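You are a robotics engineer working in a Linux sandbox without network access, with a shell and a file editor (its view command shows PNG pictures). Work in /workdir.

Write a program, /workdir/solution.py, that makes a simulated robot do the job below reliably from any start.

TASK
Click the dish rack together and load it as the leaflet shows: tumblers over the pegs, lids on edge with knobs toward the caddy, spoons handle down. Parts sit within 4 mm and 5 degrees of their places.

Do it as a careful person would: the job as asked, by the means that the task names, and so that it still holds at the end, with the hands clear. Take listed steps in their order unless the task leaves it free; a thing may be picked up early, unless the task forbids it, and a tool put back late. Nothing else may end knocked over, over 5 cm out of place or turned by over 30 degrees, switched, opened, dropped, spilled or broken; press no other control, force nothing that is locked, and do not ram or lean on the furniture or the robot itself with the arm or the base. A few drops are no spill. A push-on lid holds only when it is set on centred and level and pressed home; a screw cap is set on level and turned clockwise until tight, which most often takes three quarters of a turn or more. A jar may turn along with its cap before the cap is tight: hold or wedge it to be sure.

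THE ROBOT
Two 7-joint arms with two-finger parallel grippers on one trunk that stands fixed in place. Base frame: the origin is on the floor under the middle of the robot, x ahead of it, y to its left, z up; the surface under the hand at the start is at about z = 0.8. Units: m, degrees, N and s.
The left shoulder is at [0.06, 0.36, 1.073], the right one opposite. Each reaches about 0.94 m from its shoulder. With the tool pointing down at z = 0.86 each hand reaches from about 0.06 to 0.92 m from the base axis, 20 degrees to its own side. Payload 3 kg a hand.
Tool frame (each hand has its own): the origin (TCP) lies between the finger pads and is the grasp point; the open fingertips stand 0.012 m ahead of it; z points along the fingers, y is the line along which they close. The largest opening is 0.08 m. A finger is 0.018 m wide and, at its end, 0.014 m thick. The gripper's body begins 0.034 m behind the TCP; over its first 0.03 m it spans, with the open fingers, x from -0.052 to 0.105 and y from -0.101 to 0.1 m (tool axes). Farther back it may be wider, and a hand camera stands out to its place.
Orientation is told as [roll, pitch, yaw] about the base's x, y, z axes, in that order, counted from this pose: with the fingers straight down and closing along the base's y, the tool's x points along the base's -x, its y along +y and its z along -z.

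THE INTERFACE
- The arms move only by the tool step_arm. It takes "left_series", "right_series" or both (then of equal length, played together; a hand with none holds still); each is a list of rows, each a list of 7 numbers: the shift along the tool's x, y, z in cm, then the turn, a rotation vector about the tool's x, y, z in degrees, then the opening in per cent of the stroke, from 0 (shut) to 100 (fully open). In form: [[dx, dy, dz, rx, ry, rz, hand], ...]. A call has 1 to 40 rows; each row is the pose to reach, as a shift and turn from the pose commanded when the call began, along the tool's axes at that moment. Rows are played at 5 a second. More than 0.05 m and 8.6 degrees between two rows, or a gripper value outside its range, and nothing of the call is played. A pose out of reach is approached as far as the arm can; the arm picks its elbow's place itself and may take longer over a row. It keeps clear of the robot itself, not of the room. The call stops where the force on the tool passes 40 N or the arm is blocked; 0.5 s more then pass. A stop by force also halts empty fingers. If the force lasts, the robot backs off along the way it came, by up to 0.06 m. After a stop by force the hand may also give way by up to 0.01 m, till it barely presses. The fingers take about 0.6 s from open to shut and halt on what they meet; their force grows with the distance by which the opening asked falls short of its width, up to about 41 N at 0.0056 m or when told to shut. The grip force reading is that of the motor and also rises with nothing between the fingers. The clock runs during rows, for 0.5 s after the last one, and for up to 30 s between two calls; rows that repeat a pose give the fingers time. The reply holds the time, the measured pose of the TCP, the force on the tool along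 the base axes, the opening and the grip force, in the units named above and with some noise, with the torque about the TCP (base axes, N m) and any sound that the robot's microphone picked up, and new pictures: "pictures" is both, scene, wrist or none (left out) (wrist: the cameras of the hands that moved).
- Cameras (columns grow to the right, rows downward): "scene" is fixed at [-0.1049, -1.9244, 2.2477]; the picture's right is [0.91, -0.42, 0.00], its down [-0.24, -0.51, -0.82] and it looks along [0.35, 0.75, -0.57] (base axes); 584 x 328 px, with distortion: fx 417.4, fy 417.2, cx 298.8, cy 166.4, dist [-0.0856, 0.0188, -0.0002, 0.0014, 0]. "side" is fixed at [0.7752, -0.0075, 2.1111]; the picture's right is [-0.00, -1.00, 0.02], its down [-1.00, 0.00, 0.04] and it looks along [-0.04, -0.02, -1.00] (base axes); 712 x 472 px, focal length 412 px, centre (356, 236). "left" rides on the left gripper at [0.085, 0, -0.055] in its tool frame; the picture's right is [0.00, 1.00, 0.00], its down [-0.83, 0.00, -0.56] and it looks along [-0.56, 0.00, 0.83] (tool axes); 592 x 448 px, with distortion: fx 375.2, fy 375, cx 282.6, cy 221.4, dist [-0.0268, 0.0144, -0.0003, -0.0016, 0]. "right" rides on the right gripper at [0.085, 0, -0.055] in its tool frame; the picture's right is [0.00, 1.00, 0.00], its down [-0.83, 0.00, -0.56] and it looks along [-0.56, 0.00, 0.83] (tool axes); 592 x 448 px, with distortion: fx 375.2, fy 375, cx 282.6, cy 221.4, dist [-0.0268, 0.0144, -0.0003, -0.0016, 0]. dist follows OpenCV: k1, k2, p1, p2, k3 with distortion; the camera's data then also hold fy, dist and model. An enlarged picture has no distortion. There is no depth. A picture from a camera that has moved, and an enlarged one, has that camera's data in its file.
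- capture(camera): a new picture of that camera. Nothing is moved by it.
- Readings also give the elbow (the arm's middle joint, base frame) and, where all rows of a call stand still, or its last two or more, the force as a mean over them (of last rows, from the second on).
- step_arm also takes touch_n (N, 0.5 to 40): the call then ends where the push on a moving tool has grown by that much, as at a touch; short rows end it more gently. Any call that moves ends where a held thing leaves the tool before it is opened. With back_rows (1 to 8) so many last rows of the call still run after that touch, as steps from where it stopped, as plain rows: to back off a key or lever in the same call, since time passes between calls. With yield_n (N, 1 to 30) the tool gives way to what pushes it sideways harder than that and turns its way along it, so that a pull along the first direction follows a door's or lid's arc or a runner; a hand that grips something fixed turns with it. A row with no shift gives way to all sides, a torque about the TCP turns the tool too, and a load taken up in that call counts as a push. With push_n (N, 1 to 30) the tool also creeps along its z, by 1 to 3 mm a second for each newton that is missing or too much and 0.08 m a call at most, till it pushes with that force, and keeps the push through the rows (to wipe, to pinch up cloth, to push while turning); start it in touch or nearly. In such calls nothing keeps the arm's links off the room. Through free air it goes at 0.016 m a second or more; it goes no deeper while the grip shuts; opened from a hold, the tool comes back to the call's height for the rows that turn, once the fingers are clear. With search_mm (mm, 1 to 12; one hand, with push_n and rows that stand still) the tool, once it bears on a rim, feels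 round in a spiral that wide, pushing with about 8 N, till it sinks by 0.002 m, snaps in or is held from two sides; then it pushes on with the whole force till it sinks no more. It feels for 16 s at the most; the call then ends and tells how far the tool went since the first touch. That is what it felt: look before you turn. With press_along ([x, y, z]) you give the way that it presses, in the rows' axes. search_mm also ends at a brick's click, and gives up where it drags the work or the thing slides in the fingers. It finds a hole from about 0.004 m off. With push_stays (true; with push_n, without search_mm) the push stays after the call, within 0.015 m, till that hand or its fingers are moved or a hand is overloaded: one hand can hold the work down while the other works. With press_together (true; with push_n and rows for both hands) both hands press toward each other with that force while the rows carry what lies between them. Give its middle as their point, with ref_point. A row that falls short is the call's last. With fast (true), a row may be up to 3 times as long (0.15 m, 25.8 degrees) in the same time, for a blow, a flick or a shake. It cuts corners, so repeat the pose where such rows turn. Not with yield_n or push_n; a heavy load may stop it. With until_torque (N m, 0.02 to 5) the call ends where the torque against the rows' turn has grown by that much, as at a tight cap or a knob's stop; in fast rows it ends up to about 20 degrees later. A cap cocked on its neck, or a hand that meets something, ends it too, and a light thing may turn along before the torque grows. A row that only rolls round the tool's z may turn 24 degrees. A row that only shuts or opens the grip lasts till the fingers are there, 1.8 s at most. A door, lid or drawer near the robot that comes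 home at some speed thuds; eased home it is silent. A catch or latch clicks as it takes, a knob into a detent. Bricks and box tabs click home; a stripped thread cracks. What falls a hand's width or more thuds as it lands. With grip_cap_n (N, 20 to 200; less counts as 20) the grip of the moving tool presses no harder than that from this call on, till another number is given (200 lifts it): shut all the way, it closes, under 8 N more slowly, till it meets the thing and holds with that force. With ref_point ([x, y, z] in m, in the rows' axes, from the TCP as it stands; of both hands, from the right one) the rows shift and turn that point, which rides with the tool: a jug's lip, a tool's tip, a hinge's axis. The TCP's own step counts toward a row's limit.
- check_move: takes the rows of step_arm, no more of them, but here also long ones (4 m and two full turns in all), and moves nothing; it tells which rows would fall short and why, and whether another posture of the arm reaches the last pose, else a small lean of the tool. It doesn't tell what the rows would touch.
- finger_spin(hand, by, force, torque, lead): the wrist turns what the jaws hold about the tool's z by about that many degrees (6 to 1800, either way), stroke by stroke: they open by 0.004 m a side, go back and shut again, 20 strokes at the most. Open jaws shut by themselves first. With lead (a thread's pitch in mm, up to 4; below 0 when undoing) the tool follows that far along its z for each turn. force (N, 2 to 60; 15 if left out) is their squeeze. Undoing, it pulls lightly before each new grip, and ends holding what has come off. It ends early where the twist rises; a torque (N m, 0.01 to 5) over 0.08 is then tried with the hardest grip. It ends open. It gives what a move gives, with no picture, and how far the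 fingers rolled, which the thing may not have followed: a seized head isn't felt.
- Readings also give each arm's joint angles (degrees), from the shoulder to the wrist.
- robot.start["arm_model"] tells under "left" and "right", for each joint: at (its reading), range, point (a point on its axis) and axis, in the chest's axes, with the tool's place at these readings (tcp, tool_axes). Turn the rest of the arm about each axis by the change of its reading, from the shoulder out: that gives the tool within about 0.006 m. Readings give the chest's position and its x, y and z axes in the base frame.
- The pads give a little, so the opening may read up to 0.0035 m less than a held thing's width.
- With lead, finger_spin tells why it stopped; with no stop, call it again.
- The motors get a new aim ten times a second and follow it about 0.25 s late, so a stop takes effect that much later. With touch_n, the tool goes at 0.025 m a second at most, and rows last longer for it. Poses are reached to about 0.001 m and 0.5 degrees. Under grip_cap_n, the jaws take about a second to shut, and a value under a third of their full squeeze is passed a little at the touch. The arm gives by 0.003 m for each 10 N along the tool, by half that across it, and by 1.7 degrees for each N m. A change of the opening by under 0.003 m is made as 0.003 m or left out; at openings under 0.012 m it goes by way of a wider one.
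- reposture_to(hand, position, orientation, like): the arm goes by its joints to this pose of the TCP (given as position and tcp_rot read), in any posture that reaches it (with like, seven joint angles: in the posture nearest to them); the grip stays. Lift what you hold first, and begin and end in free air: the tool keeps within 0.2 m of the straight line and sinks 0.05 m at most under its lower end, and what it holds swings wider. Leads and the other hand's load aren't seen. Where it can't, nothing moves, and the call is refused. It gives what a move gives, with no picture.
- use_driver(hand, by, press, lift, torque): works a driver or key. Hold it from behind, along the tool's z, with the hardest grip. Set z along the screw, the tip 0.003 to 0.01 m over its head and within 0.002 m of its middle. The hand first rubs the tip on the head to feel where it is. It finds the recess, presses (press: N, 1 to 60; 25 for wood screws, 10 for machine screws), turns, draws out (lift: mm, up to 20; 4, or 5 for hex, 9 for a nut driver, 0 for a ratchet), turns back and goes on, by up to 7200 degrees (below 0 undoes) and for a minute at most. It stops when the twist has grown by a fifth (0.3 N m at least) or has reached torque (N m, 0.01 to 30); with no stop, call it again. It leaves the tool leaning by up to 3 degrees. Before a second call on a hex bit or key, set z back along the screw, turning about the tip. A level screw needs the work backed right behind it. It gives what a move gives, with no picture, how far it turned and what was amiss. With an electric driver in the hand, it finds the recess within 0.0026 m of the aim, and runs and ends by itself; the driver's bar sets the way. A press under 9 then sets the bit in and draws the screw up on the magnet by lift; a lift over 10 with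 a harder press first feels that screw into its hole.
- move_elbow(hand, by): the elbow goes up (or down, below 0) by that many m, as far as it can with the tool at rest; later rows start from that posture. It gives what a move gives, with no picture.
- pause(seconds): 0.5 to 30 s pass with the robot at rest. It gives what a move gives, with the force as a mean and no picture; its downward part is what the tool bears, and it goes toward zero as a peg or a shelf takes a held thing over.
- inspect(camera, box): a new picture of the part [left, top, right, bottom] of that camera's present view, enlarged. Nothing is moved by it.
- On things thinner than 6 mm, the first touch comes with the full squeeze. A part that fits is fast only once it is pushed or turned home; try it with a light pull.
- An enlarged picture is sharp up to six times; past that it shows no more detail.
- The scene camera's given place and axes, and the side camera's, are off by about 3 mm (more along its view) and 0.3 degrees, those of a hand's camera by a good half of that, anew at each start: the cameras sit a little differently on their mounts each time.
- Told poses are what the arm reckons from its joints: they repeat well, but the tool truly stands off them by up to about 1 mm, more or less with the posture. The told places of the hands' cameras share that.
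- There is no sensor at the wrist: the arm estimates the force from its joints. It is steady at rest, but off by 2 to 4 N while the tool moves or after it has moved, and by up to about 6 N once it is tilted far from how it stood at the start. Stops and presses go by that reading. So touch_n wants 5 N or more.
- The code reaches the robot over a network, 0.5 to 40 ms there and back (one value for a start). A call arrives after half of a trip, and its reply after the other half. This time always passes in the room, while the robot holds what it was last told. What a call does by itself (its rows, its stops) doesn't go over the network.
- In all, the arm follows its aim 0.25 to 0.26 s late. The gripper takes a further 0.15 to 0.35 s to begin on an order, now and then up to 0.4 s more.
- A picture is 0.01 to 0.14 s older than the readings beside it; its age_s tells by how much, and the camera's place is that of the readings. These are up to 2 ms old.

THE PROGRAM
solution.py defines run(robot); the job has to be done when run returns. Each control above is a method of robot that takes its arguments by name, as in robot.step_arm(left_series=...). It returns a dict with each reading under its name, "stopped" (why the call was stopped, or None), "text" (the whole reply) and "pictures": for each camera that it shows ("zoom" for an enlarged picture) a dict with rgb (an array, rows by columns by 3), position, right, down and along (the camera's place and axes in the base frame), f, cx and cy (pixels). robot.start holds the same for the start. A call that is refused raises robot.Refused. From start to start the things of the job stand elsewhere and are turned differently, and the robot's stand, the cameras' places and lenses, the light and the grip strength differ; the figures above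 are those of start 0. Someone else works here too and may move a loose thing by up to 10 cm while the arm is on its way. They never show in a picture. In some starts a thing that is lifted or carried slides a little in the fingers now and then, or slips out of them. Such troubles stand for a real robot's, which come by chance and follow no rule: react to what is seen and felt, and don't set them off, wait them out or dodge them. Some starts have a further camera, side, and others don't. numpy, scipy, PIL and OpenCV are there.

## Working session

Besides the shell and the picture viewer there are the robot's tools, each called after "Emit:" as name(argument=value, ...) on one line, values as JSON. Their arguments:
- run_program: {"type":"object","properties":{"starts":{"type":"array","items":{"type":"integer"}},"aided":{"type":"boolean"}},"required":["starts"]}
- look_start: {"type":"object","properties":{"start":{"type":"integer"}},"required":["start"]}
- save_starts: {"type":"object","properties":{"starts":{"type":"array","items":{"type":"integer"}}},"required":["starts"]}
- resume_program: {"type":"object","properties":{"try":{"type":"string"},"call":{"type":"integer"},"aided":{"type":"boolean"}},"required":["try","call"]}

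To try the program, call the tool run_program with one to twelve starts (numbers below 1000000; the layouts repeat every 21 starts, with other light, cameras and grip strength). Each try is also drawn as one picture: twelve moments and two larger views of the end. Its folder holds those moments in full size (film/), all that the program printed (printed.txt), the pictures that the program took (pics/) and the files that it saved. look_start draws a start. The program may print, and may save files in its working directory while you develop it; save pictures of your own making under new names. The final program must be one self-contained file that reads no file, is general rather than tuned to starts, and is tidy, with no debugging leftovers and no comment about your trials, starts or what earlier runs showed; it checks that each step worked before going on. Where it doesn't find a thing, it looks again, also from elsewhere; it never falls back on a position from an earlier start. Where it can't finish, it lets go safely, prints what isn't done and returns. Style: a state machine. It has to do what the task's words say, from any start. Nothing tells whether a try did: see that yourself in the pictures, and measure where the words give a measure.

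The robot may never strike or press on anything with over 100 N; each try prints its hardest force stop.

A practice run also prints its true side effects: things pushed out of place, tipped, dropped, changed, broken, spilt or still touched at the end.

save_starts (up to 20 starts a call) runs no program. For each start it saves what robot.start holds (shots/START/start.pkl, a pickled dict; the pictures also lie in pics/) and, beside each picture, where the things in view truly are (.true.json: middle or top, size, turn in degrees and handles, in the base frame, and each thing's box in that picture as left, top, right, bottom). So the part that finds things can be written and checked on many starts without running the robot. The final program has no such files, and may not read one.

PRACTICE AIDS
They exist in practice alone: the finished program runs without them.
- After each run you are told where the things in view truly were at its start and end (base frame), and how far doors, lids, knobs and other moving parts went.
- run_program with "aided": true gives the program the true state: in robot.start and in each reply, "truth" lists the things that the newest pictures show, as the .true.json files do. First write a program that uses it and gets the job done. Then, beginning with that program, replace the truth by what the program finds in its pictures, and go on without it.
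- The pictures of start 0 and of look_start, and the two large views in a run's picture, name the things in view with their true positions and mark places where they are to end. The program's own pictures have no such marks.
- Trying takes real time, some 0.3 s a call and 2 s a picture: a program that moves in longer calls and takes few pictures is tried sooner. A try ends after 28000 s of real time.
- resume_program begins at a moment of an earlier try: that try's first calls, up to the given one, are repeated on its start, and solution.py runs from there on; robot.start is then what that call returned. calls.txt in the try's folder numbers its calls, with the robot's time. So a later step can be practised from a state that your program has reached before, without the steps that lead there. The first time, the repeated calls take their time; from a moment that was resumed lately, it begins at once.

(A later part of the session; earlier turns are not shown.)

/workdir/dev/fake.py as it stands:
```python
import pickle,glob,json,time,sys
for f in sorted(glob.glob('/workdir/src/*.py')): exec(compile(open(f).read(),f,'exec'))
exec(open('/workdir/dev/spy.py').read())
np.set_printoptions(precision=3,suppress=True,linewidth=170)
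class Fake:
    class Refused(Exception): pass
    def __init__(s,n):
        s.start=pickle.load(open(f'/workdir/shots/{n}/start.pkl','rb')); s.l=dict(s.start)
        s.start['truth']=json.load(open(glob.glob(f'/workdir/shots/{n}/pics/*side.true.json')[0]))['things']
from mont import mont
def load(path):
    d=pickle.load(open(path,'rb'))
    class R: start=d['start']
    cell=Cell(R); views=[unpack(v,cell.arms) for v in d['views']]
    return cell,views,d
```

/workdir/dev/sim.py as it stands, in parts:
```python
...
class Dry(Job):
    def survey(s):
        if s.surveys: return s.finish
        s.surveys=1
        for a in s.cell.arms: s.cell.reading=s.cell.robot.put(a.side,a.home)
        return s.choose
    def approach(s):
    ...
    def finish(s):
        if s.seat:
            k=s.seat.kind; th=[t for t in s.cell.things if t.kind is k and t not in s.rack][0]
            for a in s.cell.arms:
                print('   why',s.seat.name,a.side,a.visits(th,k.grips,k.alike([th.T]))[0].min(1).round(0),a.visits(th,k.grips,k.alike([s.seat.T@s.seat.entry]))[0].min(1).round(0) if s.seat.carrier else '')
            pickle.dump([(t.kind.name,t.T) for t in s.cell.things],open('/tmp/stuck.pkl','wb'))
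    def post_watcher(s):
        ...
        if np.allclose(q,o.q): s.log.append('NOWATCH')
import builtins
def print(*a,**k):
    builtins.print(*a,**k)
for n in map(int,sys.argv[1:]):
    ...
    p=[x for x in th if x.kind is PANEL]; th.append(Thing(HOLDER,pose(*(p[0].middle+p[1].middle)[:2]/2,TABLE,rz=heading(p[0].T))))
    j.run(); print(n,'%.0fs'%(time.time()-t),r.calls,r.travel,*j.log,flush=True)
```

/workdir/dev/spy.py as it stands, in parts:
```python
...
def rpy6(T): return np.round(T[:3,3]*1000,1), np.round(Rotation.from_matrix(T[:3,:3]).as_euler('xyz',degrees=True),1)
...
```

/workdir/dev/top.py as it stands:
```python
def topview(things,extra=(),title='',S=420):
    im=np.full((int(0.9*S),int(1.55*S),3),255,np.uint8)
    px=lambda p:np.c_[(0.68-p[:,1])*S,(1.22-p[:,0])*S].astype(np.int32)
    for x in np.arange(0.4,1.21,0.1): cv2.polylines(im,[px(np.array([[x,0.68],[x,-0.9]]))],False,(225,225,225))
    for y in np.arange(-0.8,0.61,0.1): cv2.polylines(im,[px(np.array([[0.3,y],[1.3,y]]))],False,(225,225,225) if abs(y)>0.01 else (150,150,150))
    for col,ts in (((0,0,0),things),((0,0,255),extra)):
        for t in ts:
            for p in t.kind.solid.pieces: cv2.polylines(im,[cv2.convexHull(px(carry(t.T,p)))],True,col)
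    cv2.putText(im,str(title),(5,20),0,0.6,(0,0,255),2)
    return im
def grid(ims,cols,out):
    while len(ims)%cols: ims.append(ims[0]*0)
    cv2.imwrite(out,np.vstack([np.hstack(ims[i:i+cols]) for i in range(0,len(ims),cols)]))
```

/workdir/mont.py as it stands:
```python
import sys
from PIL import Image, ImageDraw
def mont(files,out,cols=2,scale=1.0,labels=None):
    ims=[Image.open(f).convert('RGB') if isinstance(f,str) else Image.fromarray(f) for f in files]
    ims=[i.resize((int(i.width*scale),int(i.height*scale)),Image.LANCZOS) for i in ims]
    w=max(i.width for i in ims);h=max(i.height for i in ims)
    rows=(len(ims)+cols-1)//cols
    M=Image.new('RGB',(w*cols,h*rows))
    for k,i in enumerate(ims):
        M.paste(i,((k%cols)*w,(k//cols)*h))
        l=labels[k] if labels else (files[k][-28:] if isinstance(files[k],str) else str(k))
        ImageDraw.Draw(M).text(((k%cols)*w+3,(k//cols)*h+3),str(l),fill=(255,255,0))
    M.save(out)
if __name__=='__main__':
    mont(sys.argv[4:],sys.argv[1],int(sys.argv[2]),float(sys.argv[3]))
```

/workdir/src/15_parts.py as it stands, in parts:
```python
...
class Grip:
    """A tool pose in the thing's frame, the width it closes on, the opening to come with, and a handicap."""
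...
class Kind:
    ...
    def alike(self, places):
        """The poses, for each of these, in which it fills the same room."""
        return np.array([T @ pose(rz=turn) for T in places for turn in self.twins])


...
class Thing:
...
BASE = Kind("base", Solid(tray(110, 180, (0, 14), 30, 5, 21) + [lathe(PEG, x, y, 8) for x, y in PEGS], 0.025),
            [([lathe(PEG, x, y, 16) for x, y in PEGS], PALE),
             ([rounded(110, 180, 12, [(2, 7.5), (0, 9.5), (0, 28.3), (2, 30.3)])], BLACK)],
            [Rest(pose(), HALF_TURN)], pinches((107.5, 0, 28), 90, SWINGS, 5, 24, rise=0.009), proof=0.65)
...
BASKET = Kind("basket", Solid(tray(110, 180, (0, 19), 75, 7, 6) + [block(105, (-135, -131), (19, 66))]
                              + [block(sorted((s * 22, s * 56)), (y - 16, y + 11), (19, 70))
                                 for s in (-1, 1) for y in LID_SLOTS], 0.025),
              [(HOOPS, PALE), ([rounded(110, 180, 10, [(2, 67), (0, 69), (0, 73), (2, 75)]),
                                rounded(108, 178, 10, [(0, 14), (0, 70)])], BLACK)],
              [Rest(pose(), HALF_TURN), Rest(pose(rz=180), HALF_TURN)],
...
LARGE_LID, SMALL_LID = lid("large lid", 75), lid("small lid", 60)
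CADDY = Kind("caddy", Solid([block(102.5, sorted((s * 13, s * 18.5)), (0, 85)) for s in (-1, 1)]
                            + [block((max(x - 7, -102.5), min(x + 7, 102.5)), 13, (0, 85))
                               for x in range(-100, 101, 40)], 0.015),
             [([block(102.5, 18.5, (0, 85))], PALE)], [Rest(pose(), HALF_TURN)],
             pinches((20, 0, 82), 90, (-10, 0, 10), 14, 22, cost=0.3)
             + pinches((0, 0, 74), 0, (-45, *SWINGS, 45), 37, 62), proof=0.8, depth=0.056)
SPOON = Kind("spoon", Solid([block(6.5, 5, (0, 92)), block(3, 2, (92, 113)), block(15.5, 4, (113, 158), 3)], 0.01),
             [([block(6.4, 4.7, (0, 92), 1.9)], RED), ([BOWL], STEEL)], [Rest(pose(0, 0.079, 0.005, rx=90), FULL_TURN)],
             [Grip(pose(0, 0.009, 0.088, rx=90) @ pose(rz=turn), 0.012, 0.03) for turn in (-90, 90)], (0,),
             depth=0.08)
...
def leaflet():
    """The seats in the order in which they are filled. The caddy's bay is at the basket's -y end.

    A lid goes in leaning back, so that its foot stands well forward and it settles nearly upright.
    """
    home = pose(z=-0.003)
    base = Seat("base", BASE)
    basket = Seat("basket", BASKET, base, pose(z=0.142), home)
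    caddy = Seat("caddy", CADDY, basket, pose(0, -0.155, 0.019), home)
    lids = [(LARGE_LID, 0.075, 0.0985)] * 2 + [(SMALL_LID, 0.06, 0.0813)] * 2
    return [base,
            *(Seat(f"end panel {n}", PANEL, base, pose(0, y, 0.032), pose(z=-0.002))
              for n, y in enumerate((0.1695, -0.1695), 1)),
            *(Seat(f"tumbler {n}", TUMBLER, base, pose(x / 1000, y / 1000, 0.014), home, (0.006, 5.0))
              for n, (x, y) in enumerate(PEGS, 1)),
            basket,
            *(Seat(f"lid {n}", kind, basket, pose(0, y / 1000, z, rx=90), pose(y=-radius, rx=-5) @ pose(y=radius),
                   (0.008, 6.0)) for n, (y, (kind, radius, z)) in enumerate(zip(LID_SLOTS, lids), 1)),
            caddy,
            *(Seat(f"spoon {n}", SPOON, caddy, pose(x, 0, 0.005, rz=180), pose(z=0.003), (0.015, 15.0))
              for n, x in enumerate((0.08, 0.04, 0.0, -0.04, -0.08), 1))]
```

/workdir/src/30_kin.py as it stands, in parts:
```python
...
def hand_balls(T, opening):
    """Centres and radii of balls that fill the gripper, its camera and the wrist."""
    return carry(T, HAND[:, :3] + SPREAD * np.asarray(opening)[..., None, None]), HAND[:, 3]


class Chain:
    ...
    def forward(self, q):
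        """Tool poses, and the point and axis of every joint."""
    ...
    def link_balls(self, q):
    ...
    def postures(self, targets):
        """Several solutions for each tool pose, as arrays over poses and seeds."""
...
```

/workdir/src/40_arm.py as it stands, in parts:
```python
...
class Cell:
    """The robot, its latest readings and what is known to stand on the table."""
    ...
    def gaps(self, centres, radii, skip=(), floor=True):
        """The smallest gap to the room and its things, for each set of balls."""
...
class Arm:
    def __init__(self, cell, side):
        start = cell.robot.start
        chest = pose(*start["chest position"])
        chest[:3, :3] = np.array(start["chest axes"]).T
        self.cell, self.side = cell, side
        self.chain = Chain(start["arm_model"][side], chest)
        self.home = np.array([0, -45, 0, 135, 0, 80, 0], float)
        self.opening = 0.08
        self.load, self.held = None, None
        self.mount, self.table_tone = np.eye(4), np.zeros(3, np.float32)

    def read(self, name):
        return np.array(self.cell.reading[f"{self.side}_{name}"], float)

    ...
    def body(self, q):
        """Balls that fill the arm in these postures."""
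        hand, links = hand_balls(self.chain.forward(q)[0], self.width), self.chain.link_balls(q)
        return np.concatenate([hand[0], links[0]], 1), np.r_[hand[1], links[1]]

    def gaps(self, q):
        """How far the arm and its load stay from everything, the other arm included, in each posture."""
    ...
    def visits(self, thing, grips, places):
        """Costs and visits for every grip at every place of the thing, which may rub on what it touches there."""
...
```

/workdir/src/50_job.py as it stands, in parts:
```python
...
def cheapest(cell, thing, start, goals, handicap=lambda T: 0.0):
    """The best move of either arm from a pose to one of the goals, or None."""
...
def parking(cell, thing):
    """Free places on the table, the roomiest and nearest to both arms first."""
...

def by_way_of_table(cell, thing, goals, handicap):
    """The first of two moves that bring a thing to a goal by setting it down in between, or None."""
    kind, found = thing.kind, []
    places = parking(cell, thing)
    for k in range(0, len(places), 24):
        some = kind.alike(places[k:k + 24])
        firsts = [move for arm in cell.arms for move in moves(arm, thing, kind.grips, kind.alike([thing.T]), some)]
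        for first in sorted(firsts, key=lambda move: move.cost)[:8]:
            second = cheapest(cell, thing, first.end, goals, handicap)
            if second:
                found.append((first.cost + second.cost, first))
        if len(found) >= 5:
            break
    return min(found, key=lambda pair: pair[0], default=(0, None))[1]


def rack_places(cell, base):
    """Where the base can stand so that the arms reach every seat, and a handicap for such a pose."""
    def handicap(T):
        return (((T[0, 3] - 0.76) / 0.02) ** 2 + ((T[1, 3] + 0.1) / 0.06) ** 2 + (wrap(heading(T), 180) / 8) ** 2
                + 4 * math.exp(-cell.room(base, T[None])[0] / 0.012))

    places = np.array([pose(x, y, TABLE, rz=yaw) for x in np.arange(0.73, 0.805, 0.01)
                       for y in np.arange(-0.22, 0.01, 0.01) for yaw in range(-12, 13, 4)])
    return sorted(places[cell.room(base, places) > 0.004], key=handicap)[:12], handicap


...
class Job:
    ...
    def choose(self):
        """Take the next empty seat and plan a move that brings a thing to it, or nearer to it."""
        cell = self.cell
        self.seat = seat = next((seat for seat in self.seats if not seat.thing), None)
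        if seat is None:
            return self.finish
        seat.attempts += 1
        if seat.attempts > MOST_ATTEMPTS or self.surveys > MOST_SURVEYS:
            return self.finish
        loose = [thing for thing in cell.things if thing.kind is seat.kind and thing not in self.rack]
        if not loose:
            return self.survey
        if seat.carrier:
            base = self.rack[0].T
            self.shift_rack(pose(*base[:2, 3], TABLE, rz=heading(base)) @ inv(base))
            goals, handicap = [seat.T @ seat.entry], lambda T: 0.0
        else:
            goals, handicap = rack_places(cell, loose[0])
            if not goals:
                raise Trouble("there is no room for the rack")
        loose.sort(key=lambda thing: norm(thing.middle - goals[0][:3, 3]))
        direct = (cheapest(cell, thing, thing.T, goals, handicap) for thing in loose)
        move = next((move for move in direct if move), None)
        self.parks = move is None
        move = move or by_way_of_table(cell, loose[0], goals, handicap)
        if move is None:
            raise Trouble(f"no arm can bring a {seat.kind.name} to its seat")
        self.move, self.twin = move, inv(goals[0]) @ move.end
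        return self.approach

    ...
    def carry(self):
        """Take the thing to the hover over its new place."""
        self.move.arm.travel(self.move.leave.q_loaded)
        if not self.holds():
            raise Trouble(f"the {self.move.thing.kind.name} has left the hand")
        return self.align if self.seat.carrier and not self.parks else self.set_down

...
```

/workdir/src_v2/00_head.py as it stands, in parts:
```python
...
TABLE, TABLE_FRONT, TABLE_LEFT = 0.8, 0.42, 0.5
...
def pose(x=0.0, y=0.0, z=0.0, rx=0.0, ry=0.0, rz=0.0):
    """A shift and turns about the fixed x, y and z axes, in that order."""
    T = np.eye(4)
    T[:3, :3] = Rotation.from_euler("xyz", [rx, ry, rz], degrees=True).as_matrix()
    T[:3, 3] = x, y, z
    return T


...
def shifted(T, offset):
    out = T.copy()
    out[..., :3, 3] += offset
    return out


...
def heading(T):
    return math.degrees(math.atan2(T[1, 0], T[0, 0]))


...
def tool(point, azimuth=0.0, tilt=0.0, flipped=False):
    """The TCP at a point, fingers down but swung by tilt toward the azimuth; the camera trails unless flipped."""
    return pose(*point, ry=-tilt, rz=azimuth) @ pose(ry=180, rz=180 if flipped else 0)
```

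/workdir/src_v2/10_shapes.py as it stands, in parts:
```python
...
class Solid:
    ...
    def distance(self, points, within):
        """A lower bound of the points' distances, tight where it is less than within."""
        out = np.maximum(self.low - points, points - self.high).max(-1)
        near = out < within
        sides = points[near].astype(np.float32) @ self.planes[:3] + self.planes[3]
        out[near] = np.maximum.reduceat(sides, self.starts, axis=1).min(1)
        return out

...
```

View /workdir/v/top.png

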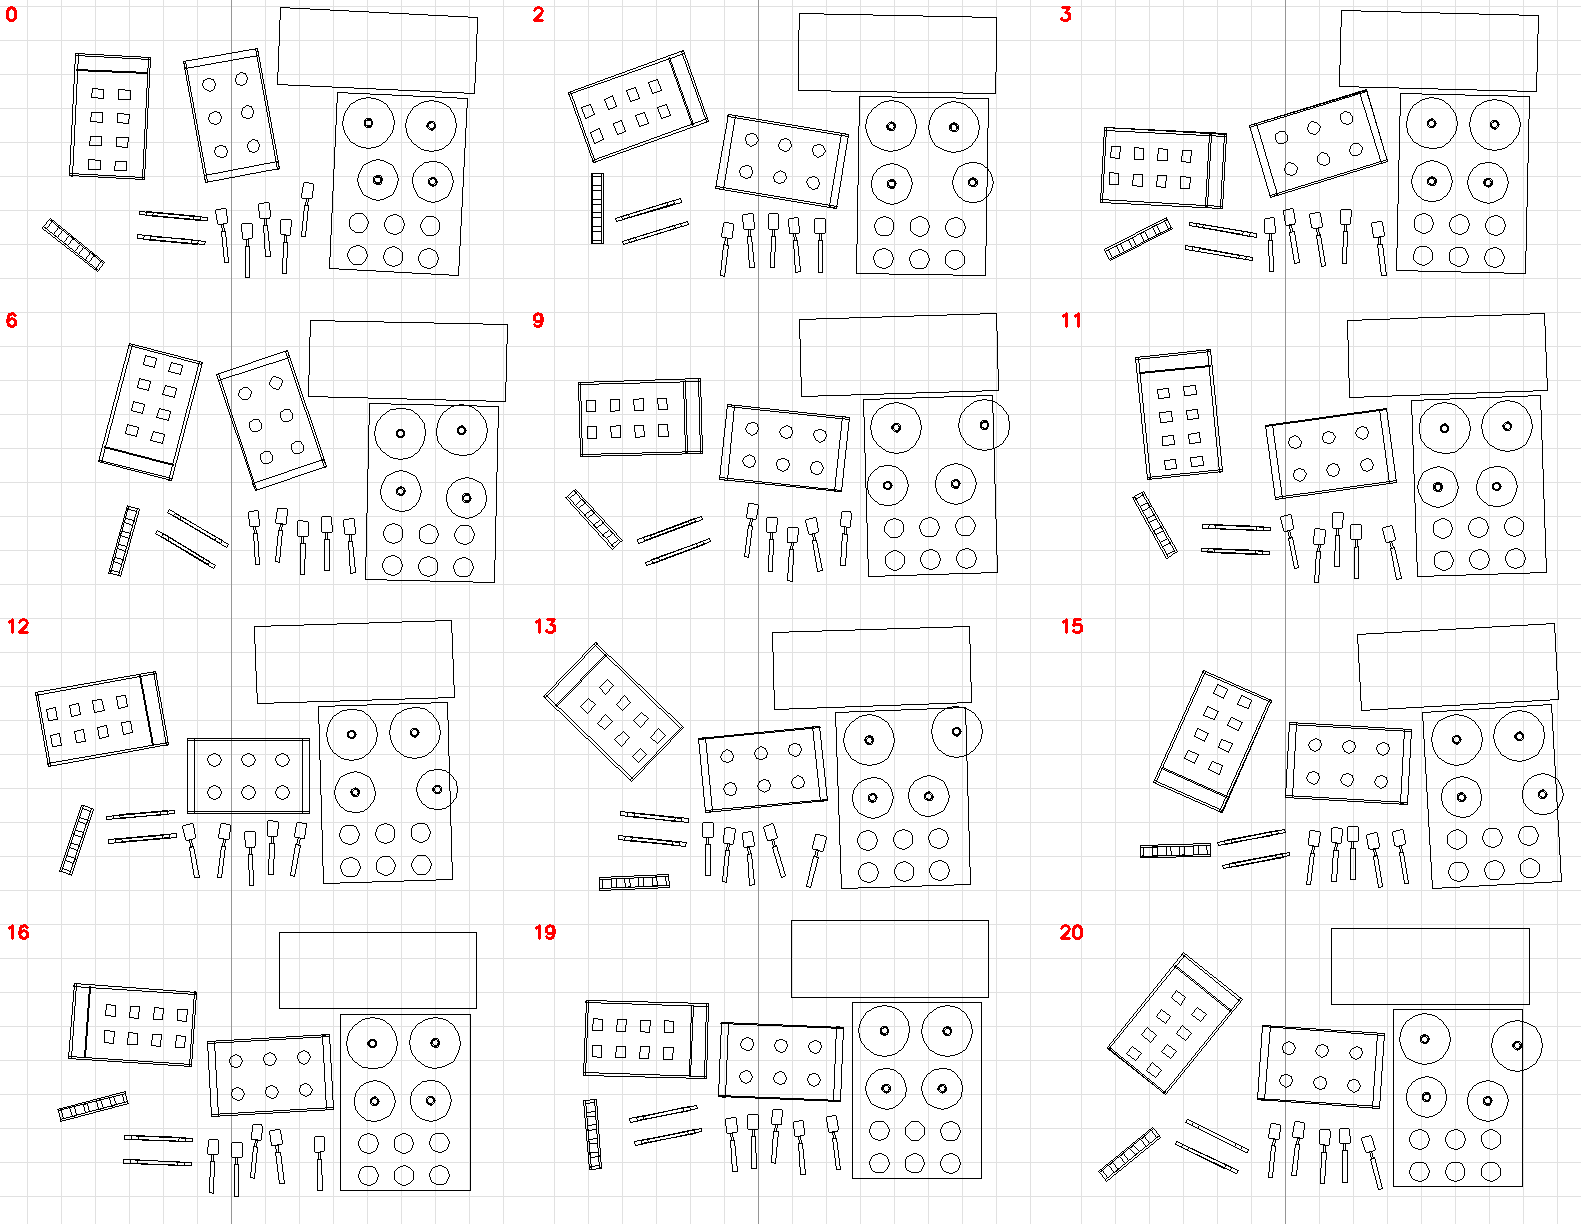

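```bash
cd /workdir && cat > dev/t16.py <<'E'
exec(open('dev/fake.py').read())
kinds={k.name:k for k in list(globals().values()) if isinstance(k,Kind)}
d=pickle.load(open('sv/11.pkl','rb'))
class R: start=d['start']
cell=Cell(R); L,Rr=cell.arms
for a,s in ((L,1),(Rr,-1)):
  for q0 in (0,20,35,50,70):
    q=np.array([s*q0,-45,0,135,0,80,0.]); c,r=a.body(q); print(a.side,q0,a.chain.forward(q)[0][0,:3,3],cell.gaps(c,r),(c[0,:,1]+r).max(),(c[0,:,1]-r).min(),(c[0,:,0]+r).max())
seats=leaflet(); seats[0].thing=Thing(BASE,pose(0.76,-0.1,TABLE))
for s in seats[1:-5]: s.thing=Thing(s.kind,s.T)
cell.things=[s.thing for s in seats if s.thing]
for s in (seats[-5],seats[-1]):
  for g in SPOON.grips:
    T=s.T@s.entry@g.T; c,r=hand_balls(T[None],g.opening)
    print(T[:3,3],'z',T[:3,2],'x',T[:3,0],[(t.kind.name,round(1000*(t.kind.solid.distance(carry(inv(t.T),c[0]),0.1)-r).min(),1)) for t in cell.things if t.kind in (CADDY,BASKET,SMALL_LID)],'own',(SPOON.solid.distance(carry(inv(s.T@s.entry),c[0]),0.1)-r).min())
    q,cost=Rr.chain.postures(T[None]); print(cost, cell.gaps(*Rr.chain.link_balls(q[0])))
E
python dev/t16.py; grep -n "SPOON\b" -r dev/e1[0-3].py | cut -c1-250 | head
```

```text
left 0 [0.402 0.36  1.249] [0.04] 0.486938082113967 0.23289502976229787 0.44434064656747674
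left 20 [0.381 0.243 1.249] [0.04] 0.5400967252151293 0.14709589320843414 0.4246330616685181
left 35 [0.34  0.164 1.249] [0.04] 0.5716983773668869 0.07808539986607332 0.40422714026758066
left 50 [0.28  0.098 1.249] [0.037] 0.6031007508305779 0.02773410124261324 0.3609128015800894
left 70 [0.177 0.039 1.249] [-0.002] 0.6419097690549567 -0.004658534283341544 0.272828006705535
right 0 [ 0.401 -0.36   1.249] [0.04] -0.23309330761561964 -0.4871933340441758 0.44429016023128626
right 20 [ 0.381 -0.477  1.249] [0.04] -0.17995006567032007 -0.5729504757534017 0.42457156744499425
right 35 [ 0.34  -0.556  1.249] [0.04] -0.14835633838556755 -0.6419796640529251 0.40415044055062516
right 50 [ 0.279 -0.622  1.249] [0.04] -0.11689058283359925 -0.6923452236349669 0.36081630996663194
right 70 [ 0.177 -0.681  1.249] [0.04] -0.07811403610815378 -0.7247541999305449 0.2727003565015697
[ 0.84  -0.264  1.057] z [0. 1. 0.] x [-0.  0. -1.] [('basket', np.float64(19.0)), ('small lid', np.float64(120.0)), ('small lid', np.float64(66.0)), ('caddy', np.float64(1.0))] own 0.008499999418854712
[[0.897 0.897 0.897 0.904 0.911 1.042]] [0.04 0.04 0.04 0.04 0.04 0.04]
[ 0.84  -0.264  1.057] z [0. 1. 0.] x [-0. -0.  1.] [('basket', np.float64(19.0)), ('small lid', np.float64(120.0)), ('small lid', np.float64(66.0)), ('caddy', np.float64(1.0))] own 0.008499999418854712
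[[  inf 0.981 0.981   inf 0.984 0.986]] [0.04 0.04 0.04 0.04 0.04 0.04]
[ 0.68  -0.264  1.057] z [0. 1. 0.] x [-0.  0. -1.] [('basket', np.float64(19.0)), ('small lid', np.float64(120.0)), ('small lid', np.float64(66.0)), ('caddy', np.float64(1.0))] own 0.008499999418854712
[[0.247 0.247 0.248 0.252 0.26  0.665]] [0.04 0.04 0.04 0.04 0.04 0.04]
[ 0.68  -0.264  1.057] z [0. 1. 0.] x [-0. -0.  1.] [('basket', np.float64(19.0)), ('small lid', np.float64(120.0)), ('small lid', np.float64(66.0)), ('caddy', np.float64(1.0))] own 0.008499999418854712
[[  inf 0.254 0.253   inf 0.253 0.259]] [0.04 0.04 0.04 0.04 0.04 0.04]
dev/e12.py:17:    for x,sp in zip((80,40,0),of(SPOON)):
```

```bash
cd /workdir && python - <<'E'
p='src/15_parts.py'; s=open(p).read()
s=s.replace("pose(z=0.003), (0.015, 15.0))","pose(z=0.006), (0.015, 15.0))")
open(p,'w').write(s)
p='src/40_arm.py'; s=open(p).read()
s=s.replace("self.home = np.array([0, -45, 0, 135, 0, 80, 0], float)",'self.home = np.array([-24 if side == "left" else 24, -45, 0, 135, 0, 80, 0], float)')
open(p,'w').write(s)
p='src/50_job.py'; s=open(p).read()
a=s.index('def by_way_of_table'); b=s.index('def rack_places')
s=s[:a]+'''def by_way_of_table(cell, thing, goals):
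    """The first of two moves that bring a thing to a goal by setting it down in between, or None."""
    kind = thing.kind

    def costs(far_ends, places):
        """What the cheapest move costs between the far ends and each place."""
        least = np.full(len(places), np.inf)
        for arm in cell.arms:
            far = arm.visits(thing, kind.grips, kind.alike(far_ends))[0].min(1) + [grip.cost for grip in kind.grips]
            usable = np.flatnonzero(np.isfinite(far))
            if len(usable) and len(places):
                near = arm.visits(thing, [kind.grips[g] for g in usable], kind.alike(places))[0] + far[usable, None]
                least = np.minimum(least, near.reshape(len(usable), len(places), -1).min((0, 2)))
        return least

    places, best = parking(cell, thing), (np.inf, None)
    batch = 4000 // (len(kind.grips) * len(kind.twins))
    for k in range(0, len(places), batch):
        some = places[k:k + batch]
        total = costs(goals, some)
        total[np.isfinite(total)] += costs([thing.T], some[np.isfinite(total)])
        best = min(best, (total.min(), some[total.argmin()]), key=lambda pair: pair[0])
        if best[0] < 6 + k / batch:
            break
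    return None if best[1] is None else cheapest(cell, thing, thing.T, [best[1]])


'''+s[b:]
s=s.replace("by_way_of_table(cell, loose[0], goals, handicap)","by_way_of_table(cell, loose[0], goals)")
open(p,'w').write(s)
p='dev/sim.py'; s=open(p).read()
s=s.replace("pickle.dump([(t.kind.name,t.T) for t in s.cell.things],open('/tmp/stuck.pkl','wb'))","pickle.dump([(t.kind.name,t.T) for t in s.cell.things],open(f'/tmp/stuck{n}.pkl','wb'))")
s=s.replace("        if s.seat:\n","        if s.seat and s.seat.attempts:\n")
s=s.replace("""            for a in s.cell.arms:
                print('   why'""","""            for a in s.cell.arms if len(sys.argv)<3 else ():
                print('   why'""")
s=s.replace("r.travel,*j.log,","r.travel,*[x for x in j.log if len(sys.argv)<3 or '@' in x or '/' not in x or float(x.split('/')[1])>4],")
s=s.replace("import builtins\ndef print(*a,**k):\n    builtins.print(*a,**k)","import builtins\ndef print(*a,**k):\n    if not str(a[0]).startswith('The rack'): builtins.print(*[str(x)[:60] for x in a],**k)")
open(p,'w').write(s)
E
time bash dev/all9.sh dev/sim.py
```

```text
approach: the left arm finds no free way
Not done: tumbler 2, tumbler 3, tumbler 4, tumbler 5, tumble
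0 4s 71 23 bas:l2/7@0.76,-0.02,176
choose: no arm can bring a caddy to its seat
Not done: caddy, spoon 1, spoon 2, spoon 3, spoon 4, spoon 5
1 13s 239 81 bas:r9/4@0.76,-0.07,176
choose: no arm can bring a spoon to its seat
Not done: spoon 1, spoon 2, spoon 3, spoon 4, spoon 5
2 14s 269 90 bas:r5/1@0.76,-0.08,180 cadP:l15/1@0.56,0.16,180
choose: no arm can bring a spoon to its seat
Not done: spoon 1, spoon 2, spoon 3, spoon 4, spoon 5
3 14s 267 88 bas:r5/1@0.76,-0.10,180 cadP:l13/1@0.64,0.16,60
choose: no arm can bring a caddy to its seat
Not done: caddy, spoon 1, spoon 2, spoon 3, spoon 4, spoon 5
4 15s 249 81 bas:r5/1@0.76,-0.11,180 basP:l13/2@0.84,0.36,90
choose: no arm can bring a caddy to its seat
Not done: caddy, spoon 1, spoon 2, spoon 3, spoon 4, spoon 5
5 17s 250 82 bas:r7/4@0.76,-0.06,-176 basP:l13/2@0.84,0.36,90
choose: no arm can bring a basket to its seat
Not done: basket, lid 1, lid 2, lid 3, lid 4, caddy, spoon 1
6 13s 152 49 bas:r0/4@0.77,-0.10,180
choose: no arm can bring a caddy to its seat
Not done: caddy, spoon 1, spoon 2, spoon 3, spoon 4, spoon 5
7 14s 240 82 bas:r9/4@0.77,-0.09,-176
choose: no arm can bring a caddy to its seat
Not done: caddy, spoon 1, spoon 2, spoon 3, spoon 4, spoon 5
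8 13s 235 77 bas:r5/1@0.76,-0.09,180
9 20s 358 125 bas:r5/2@0.77,-0.09,176 cadP:l1/1@0.60,0.12,30 spo:r0/6 spo:r0/5 spo:r0/5 spo:r0/5 spo:r0/5
choose: no arm can bring a caddy to its seat
Not done: caddy, spoon 1, spoon 2, spoon 3, spoon 4, spoon 5
10 12s 237 79 bas:r7/3@0.76,-0.05,180
choose: no arm can bring a spoon to its seat
Not done: spoon 1, spoon 2, spoon 3, spoon 4, spoon 5
11 15s 277 88 bas:r5/1@0.76,-0.10,180 basP:l13/2@0.88,0.36,90 cadP:l15/1@0.56,0.28,180
12 19s 347 114 bas:r5/2@0.76,-0.05,180 cadP:l17/1@0.48,0.24,90 spo:r0/6 spo:r0/5 spo:r0/5 spo:r0/5 spo:r0/5
approach: there is no room for the left arm
Not done: tumbler 2, tumbler 3, tumbler 4, tumbler 5, tumble
13 4s 67 19 bas:r5/3@0.76,-0.03,180
choose: no arm can bring a spoon to its seat
Not done: spoon 1, spoon 2, spoon 3, spoon 4, spoon 5
14 13s 268 89 bas:r5/2@0.77,-0.13,180 cadP:l15/1@0.64,0.20,120
choose: no arm can bring a spoon to its seat
Not done: spoon 1, spoon 2, spoon 3, spoon 4, spoon 5
15 16s 270 90 bas:r5/2@0.76,-0.14,180 basP:l6/2@0.80,0.24,-60
choose: no arm can bring a basket to its seat
Not done: basket, lid 1, lid 2, lid 3, lid 4, caddy, spoon 1
16 10s 151 48 bas:r5/1@0.76,-0.10,180
choose: no arm can bring a caddy to its seat
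Not done: caddy, spoon 1, spoon 2, spoon 3, spoon 4, spoon 5
17 14s 248 80 bas:r5/1@0.76,-0.09,180 basP:l13/1@0.84,0.36,90
choose: no arm can bring a caddy to its seat
Not done: caddy, spoon 1, spoon 2, spoon 3, spoon 4, spoon 5
18 15s 249 81 bas:r5/2@0.77,-0.11,180 basP:l12/2@0.84,0.32,90
choose: no arm can bring a spoon to its seat
   IK short right
   IK short right
   IK short right
Not done: spoon 1, spoon 2, spoon 3, spoon 4, spoon 5
19 14s 266 86 bas:r3/4@0.78,-0.08,180 cadP:l17/1@0.48,0.24,90
choose: no arm can bring a spoon to its seat
Not done: spoon 1, spoon 2, spoon 3, spoon 4, spoon 5
20 18s 267 88 bas:r5/1@0.76,-0.09,180 cadP:l17/2@0.64,0.16,-120
real	2m29.077s
user	4m45.460s
sys	0m0.702s
```

```bash
cd /workdir && cat > dev/why.py <<'E'
exec(open('dev/fake.py').read()); exec(open('dev/top.py').read())
kinds={k.name:k for k in list(globals().values()) if isinstance(k,Kind)}
def stuck(n):
    d=pickle.load(open(f'sv/{n}.pkl','rb'))
    class R: start=d['start']
    cell=Cell(R); cell.things=[Thing(kinds[k],T) for k,T in pickle.load(open(f'/tmp/stuck{n}.pkl','rb'))]
    return cell
def of(cell,k): return [t for t in cell.things if t.kind is k]
def why(cell,arm,th,g,place):
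    T=place@g.T; out=[]
    for name,way in (('up',np.array([0,0,.1])),('back',-.1*T[:3,2])):
        worst=min(((t.kind.solid.distance(carry(inv(t.T),c[0]),0.1)-r).min(),t.kind.name[:6],sh) for sh in (0,.15,.35,.65,1) for c,r in [hand_balls(shifted(T,sh*way)[None],g.opening)] for t in [x for x in cell.things if x is not th]+[Thing(th.kind,place)])
        out.append(f'{name} {worst[0]*1000:.0f} {worst[1]} {worst[2]}')
    q,c=arm.chain.postures(T[None]); links=cell.gaps(*arm.chain.link_balls(q[0]),[th])
    return ' | '.join(out)+f" | wrist {norm(T[:3,3]-0.21*T[:3,2]-arm.chain.shoulder):.2f} ik {c.min():.1f} links {links[c[0].argmin()]*1000:.0f}"
E
cat > dev/t17.py <<'E'
exec(open('dev/why.py').read())
cell=stuck(3); L,R=cell.arms
cad=of(cell,CADDY)[0]; print('caddy',rpy6(cad.T))
for sp in of(cell,SPOON)[:2]:
    print(rpy6(sp.T), R.visits(sp,SPOON.grips,SPOON.alike([sp.T]))[0].ravel())
for x in (0.08,-0.08):
  pl=cad.T@pose(x,0,0.011,rz=180)
  for g in SPOON.grips: print(why(cell,R,sp,g,pl))
for n in (6,16):
    cell=stuck(n); L,R=cell.arms; bk=of(cell,BASKET)[0]; print(n,rpy6(bk.T))
    for k in (3,4,5,13,14,15): print(k,why(cell,L,bk,BASKET.grips[k],bk.T))
    print(len(parking(cell,bk)))
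ims=[]
for n in (1,4,7,8):
    cell=stuck(n); L,R=cell.arms; cad=of(cell,CADDY)[0]; pl=parking(cell,cad); 
    c=R.visits(cad,CADDY.grips[:6],CADDY.alike(pl))[0].reshape(6,len(pl),2).min((0,2)); print(n,len(pl),np.isfinite(c).sum(),pl[np.isfinite(c)][:,1,3].max(initial=-9))
    ims.append(topview(cell.things,[Thing(CADDY,T) for T in pl[np.isfinite(c)]],n))
grid(ims,2,'v/top.png')
E
python dev/t17.py
```

```text
caddy (array([ 760., -255.,  961.]), array([ 0.,  0., -0.]))
(array([ 409.8, -290.4,  805.1]), array([90. ,  0. , 97.3])) [3.151 3.595]
(array([ 446. , -174.2,  805.1]), array([90.1,  0. , 88.4])) [2.663 2.766]
up -1 spoon 0.35 | back 4 caddy 0 | wrist 0.79 ik 0.9 links 40
up -1 spoon 0.35 | back 4 caddy 0 | wrist 0.79 ik 1.0 links 40
up -1 spoon 0.35 | back 4 caddy 0 | wrist 0.63 ik 0.2 links 40
up -1 spoon 0.35 | back 4 caddy 0 | wrist 0.63 ik 0.3 links 40
6 (array([907.6, 237.4, 800.1]), array([  -0. ,    0.1, -104.6]))
3 up 2 basket 0 | back 2 basket 0 | wrist 0.93 ik inf links 40
4 up 10 basket 0 | back 10 basket 0 | wrist 0.87 ik inf links 5
5 up 10 basket 0 | back 10 basket 0 | wrist 0.87 ik inf links 4
13 up -12 panel 0 | back -12 panel 0 | wrist 0.91 ik inf links -38
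14 up -20 panel 0 | back -20 panel 0.15 | wrist 0.85 ik inf links 40
15 up -20 panel 0 | back -20 panel 0.15 | wrist 0.85 ik inf links 40
62
16 (array([904.5, 290.2, 800.6]), array([ -0.1,  -0. , 176.1]))
3 up 2 basket 0 | back 2 basket 0 | wrist 0.96 ik inf links 8
4 up 10 basket 0 | back 10 basket 0 | wrist 0.95 ik inf links 40
5 up 10 basket 0 | back 10 basket 0 | wrist 0.95 ik inf links -2
13 up 2 basket 0 | back 2 basket 0 | wrist 0.74 ik 0.8 links 40
14 up 9 caddy 0 | back 9 caddy 0 | wrist 0.74 ik 0.2 links 40
15 up 9 caddy 0 | back 9 caddy 0 | wrist 0.74 ik 0.5 links 40
42
1 307 0 -9.0
4 362 0 -9.0
7 347 0 -9.0
8 287 0 -9.0
```

```bash
cd /workdir && cat > dev/t17.py <<'E'
exec(open('dev/why.py').read())
cell=stuck(6); L,R=cell.arms; bk=of(cell,BASKET)[0]
for k in (6,7,8,9): print(k,why(cell,L,bk,BASKET.grips[k],bk.T))
ims=[]
for n in (1,4,7,8):
    cell=stuck(n); L,R=cell.arms; cad=of(cell,CADDY)[0]; pl=parking(cell,cad); 
    pl=pl[np.argsort(pl[:,1,3])]
    for T in pl[:2]: print(n,T[:2,3],heading(T),why(cell,R,cad,CADDY.grips[2],T))
    ims.append(topview(cell.things,[Thing(CADDY,T) for T in pl[:6]],n))
grid(ims,2,'v/top.png')
E
python dev/t17.py
```

```text
6 up 2 basket 0 | back 2 basket 0 | wrist 0.82 ik inf links 40
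7 up 10 basket 0 | back 10 basket 0 | wrist 0.82 ik inf links 34
8 up -24 basket 0 | back -24 basket 0 | wrist 0.77 ik 0.8 links 40
9 up -0 basket 0 | back -0 basket 0 | wrist 0.77 ik 1.6 links 40
1 [ 0.92 -0.2 ] 89.99999999999999 up -11 mat wi 0 | back -11 mat wi 0 | wrist 0.88 ik inf links -73
1 [ 0.92 -0.16] 89.99999999999999 up 1 basket 0 | back 1 basket 0 | wrist 0.89 ik inf links -75
4 [ 0.92 -0.24] 89.99999999999999 up -14 mat wi 0 | back -14 mat wi 0 | wrist 0.87 ik inf links 40
4 [ 0.92 -0.2 ] 89.99999999999999 up -3 basket 0 | back -3 basket 0 | wrist 0.88 ik inf links -74
7 [0.96 0.  ] 89.99999999999999 up 4 caddy 0 | back 4 caddy 0 | wrist 0.98 ik inf links 40
7 [0.96 0.  ] 119.99999999999999 up 4 caddy 0 | back 4 caddy 0 | wrist 0.97 ik inf links 40
8 [ 0.92 -0.16] 89.99999999999999 up -11 mat wi 0 | back -11 mat wi 0 | wrist 0.89 ik inf links -75
8 [ 0.92 -0.12] 89.99999999999999 up -3 basket 0 | back -3 basket 0 | wrist 0.90 ik inf links -76
```

View /workdir/v/top.png

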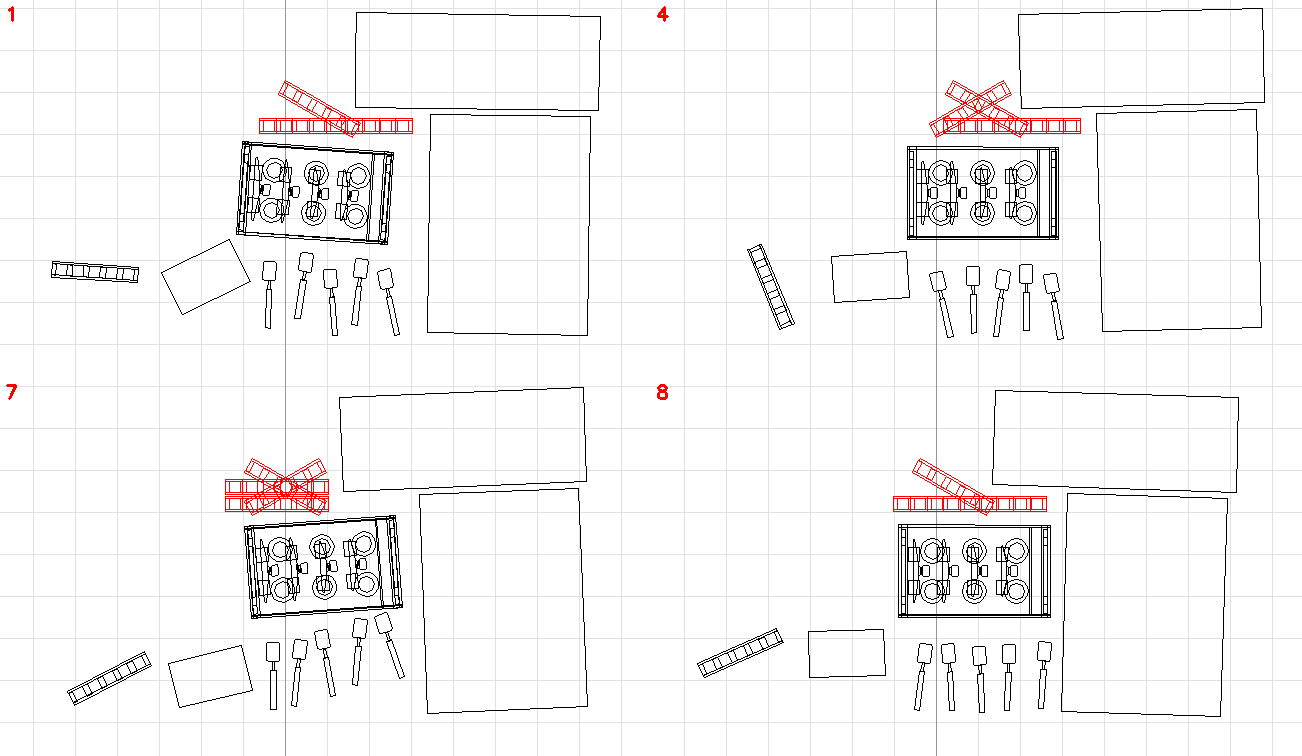

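```bash
cd /workdir && cat > dev/t18.py <<'E'
exec(open('dev/why.py').read())
cell=stuck(8); L,R=cell.arms
cad=of(cell,CADDY)[0]; bk=of(cell,BASKET)[0]; seat=bk.T@pose(0,-0.155,0.016)
for z in (72,77):
 for x in (0,-20,-40,-60):
  for tilt in (30,40,50,60):
    g=Grip(tool((x/1000,0,z/1000),0,tilt,False),0.037,0.056); g2=Grip(tool((x/1000,0,z/1000),0,tilt,True),0.037,0.056)
    print(z,x,tilt,why(cell,R,cad,g2,seat), '  L',why(cell,L,cad,g2,seat).split('|')[2], ' table',why(cell,L,cad,g2,cad.T).split('|')[0]) if x!=0 or tilt>45 else None
E
python dev/t18.py; grep -h "F=" runs/014_start3/printed.txt | cut -c1-130 | sed -n 1,200p | awk 'NR%6==0' | tail -14
```

```text
72 0 50 up -14 small  0 | back -14 small  0 | wrist 0.56 ik 1.1 links 27   L  wrist 0.82 ik inf links 40  table up -12 caddy 0 
72 0 60 up -14 small  0 | back -16 caddy 0.35 | wrist 0.53 ik 1.1 links 40   L  wrist 0.80 ik inf links 25  table up -12 caddy 0 
72 -20 30 up -8 small  0 | back -8 small  0 | wrist 0.60 ik 0.4 links 40   L  wrist 0.85 ik inf links 40  table up 2 caddy 0 
72 -20 40 up -7 small  0 | back -7 small  0 | wrist 0.57 ik 0.7 links 40   L  wrist 0.82 ik inf links 40  table up -6 caddy 0 
72 -20 50 up -13 caddy 0 | back -13 caddy 0 | wrist 0.54 ik 1.2 links 33   L  wrist 0.80 ik inf links 30  table up -13 caddy 0 
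72 -20 60 up -17 caddy 0 | back -17 caddy 0 | wrist 0.51 ik 1.2 links 40   L  wrist 0.79 ik 1.7 links 29  table up -17 caddy 0 
72 -40 30 up 2 caddy 0 | back 2 caddy 0 | wrist 0.58 ik 0.4 links 40   L  wrist 0.83 ik inf links 30  table up 2 caddy 0 
72 -40 40 up -10 caddy 0 | back -10 caddy 0 | wrist 0.55 ik 0.8 links 40   L  wrist 0.81 ik inf links 40  table up -10 caddy 0 
72 -40 50 up -8 caddy 0 | back -8 caddy 0 | wrist 0.52 ik 1.3 links 40   L  wrist 0.79 ik 1.3 links 40  table up -8 caddy 0 
72 -40 60 up -8 caddy 0 | back -8 caddy 0 | wrist 0.50 ik 1.3 links 40   L  wrist 0.77 ik 0.7 links 40  table up -8 caddy 0 
72 -60 30 up 3 basket 0 | back 3 basket 0 | wrist 0.56 ik 0.5 links 40   L  wrist 0.82 ik inf links 40  table up 7 caddy 0 
72 -60 40 up 3 basket 0 | back 3 basket 0 | wrist 0.53 ik 1.0 links 40   L  wrist 0.80 ik 1.7 links 40  table up 3 caddy 0 
72 -60 50 up -3 caddy 0 | back -3 caddy 0 | wrist 0.50 ik 1.4 links 40   L  wrist 0.78 ik 0.6 links 40  table up -3 caddy 0 
72 -60 60 up -8 caddy 0 | back -8 caddy 0 | wrist 0.48 ik 1.4 links 40   L  wrist 0.76 ik 0.5 links 40  table up -8 caddy 0 
77 0 50 up -13 small  0 | back -13 small  0 | wrist 0.56 ik 1.1 links 30   L  wrist 0.82 ik inf links 40  table up -12 caddy 0 
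77 0 60 up -13 small  0 | back -13 small  0 | wrist 0.53 ik 1.1 links 40   L  wrist 0.80 ik inf links 23  table up -12 caddy 0 
77 -20 30 up -4 small  0 | back -4 small  0 | wrist 0.60 ik 0.4 links 40   L  wrist 0.85 ik inf links -43  table up 7 caddy 0 
77 -20 40 up -5 caddy 0 | back -5 caddy 0 | wrist 0.57 ik 0.7 links 40   L  wrist 0.82 ik inf links 40  table up -5 caddy 0 
77 -20 50 up -8 caddy 0 | back -8 caddy 0 | wrist 0.54 ik 1.2 links 36   L  wrist 0.80 ik inf links 40  table up -8 caddy 0 
77 -20 60 up -17 caddy 0 | back -17 caddy 0 | wrist 0.52 ik 1.2 links 40   L  wrist 0.79 ik 1.8 links 33  table up -17 caddy 0 
77 -40 30 up 5 basket 0 | back 5 basket 0 | wrist 0.58 ik 0.4 links 40   L  wrist 0.83 ik inf links 40  table up 7 caddy 0 
77 -40 40 up -5 caddy 0 | back -5 caddy 0 | wrist 0.55 ik 0.8 links 40   L  wrist 0.81 ik inf links 40  table up -5 caddy 0 
77 -40 50 up -8 caddy 0 | back -8 caddy 0 | wrist 0.52 ik 1.3 links 40   L  wrist 0.79 ik 1.3 links 40  table up -8 caddy 0 
77 -40 60 up -8 caddy 0 | back -8 caddy 0 | wrist 0.50 ik 1.3 links 40   L  wrist 0.77 ik 0.7 links 40  table up -8 caddy 0 
77 -60 30 up 5 basket 0 | back 5 basket 0 | wrist 0.57 ik 0.5 links 40   L  wrist 0.82 ik inf links -20  table up 7 caddy 0 
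77 -60 40 up 5 basket 0 | back 5 basket 0 | wrist 0.53 ik 1.0 links 40   L  wrist 0.80 ik 1.9 links 40  table up 8 caddy 0 
77 -60 50 up 2 caddy 0 | back 2 caddy 0 | wrist 0.50 ik 1.4 links 40   L  wrist 0.78 ik 0.6 links 40  table up 2 caddy 0 
77 -60 60 up -5 caddy 0 | back -5 caddy 0 | wrist 0.48 ik 1.4 links 40   L  wrist 0.76 ik 0.5 links 40  table up -5 caddy 0 
#10 t=153.6 r step p=[0.7461, -0.1436, 0.9731] r=[0.0, 0.2, 0.1] F=[0.0, 0.5, 2.5] w=0.0 stopped in row 1 (right hand): the force 
#16 t=159.0 r step p=[0.747, -0.1435, 0.9727] r=[0.0, -0.2, 0.1] F=[-1.0, 1.0, 5.1] w=0.0101 stopped in row 2 (right hand): the fo
#24 t=166.8 r step p=[0.7456, -0.292, 1.0288] r=[-0.1, -0.3, 0.0] F=[-4.1, -0.7, 19.4] w=0.0
#35 t=178.9 r step p=[0.6396, -0.1148, 1.0048] r=[0.7, -15.1, 89.6] F=[-1.0, 0.8, -2.6] w=0.005
```

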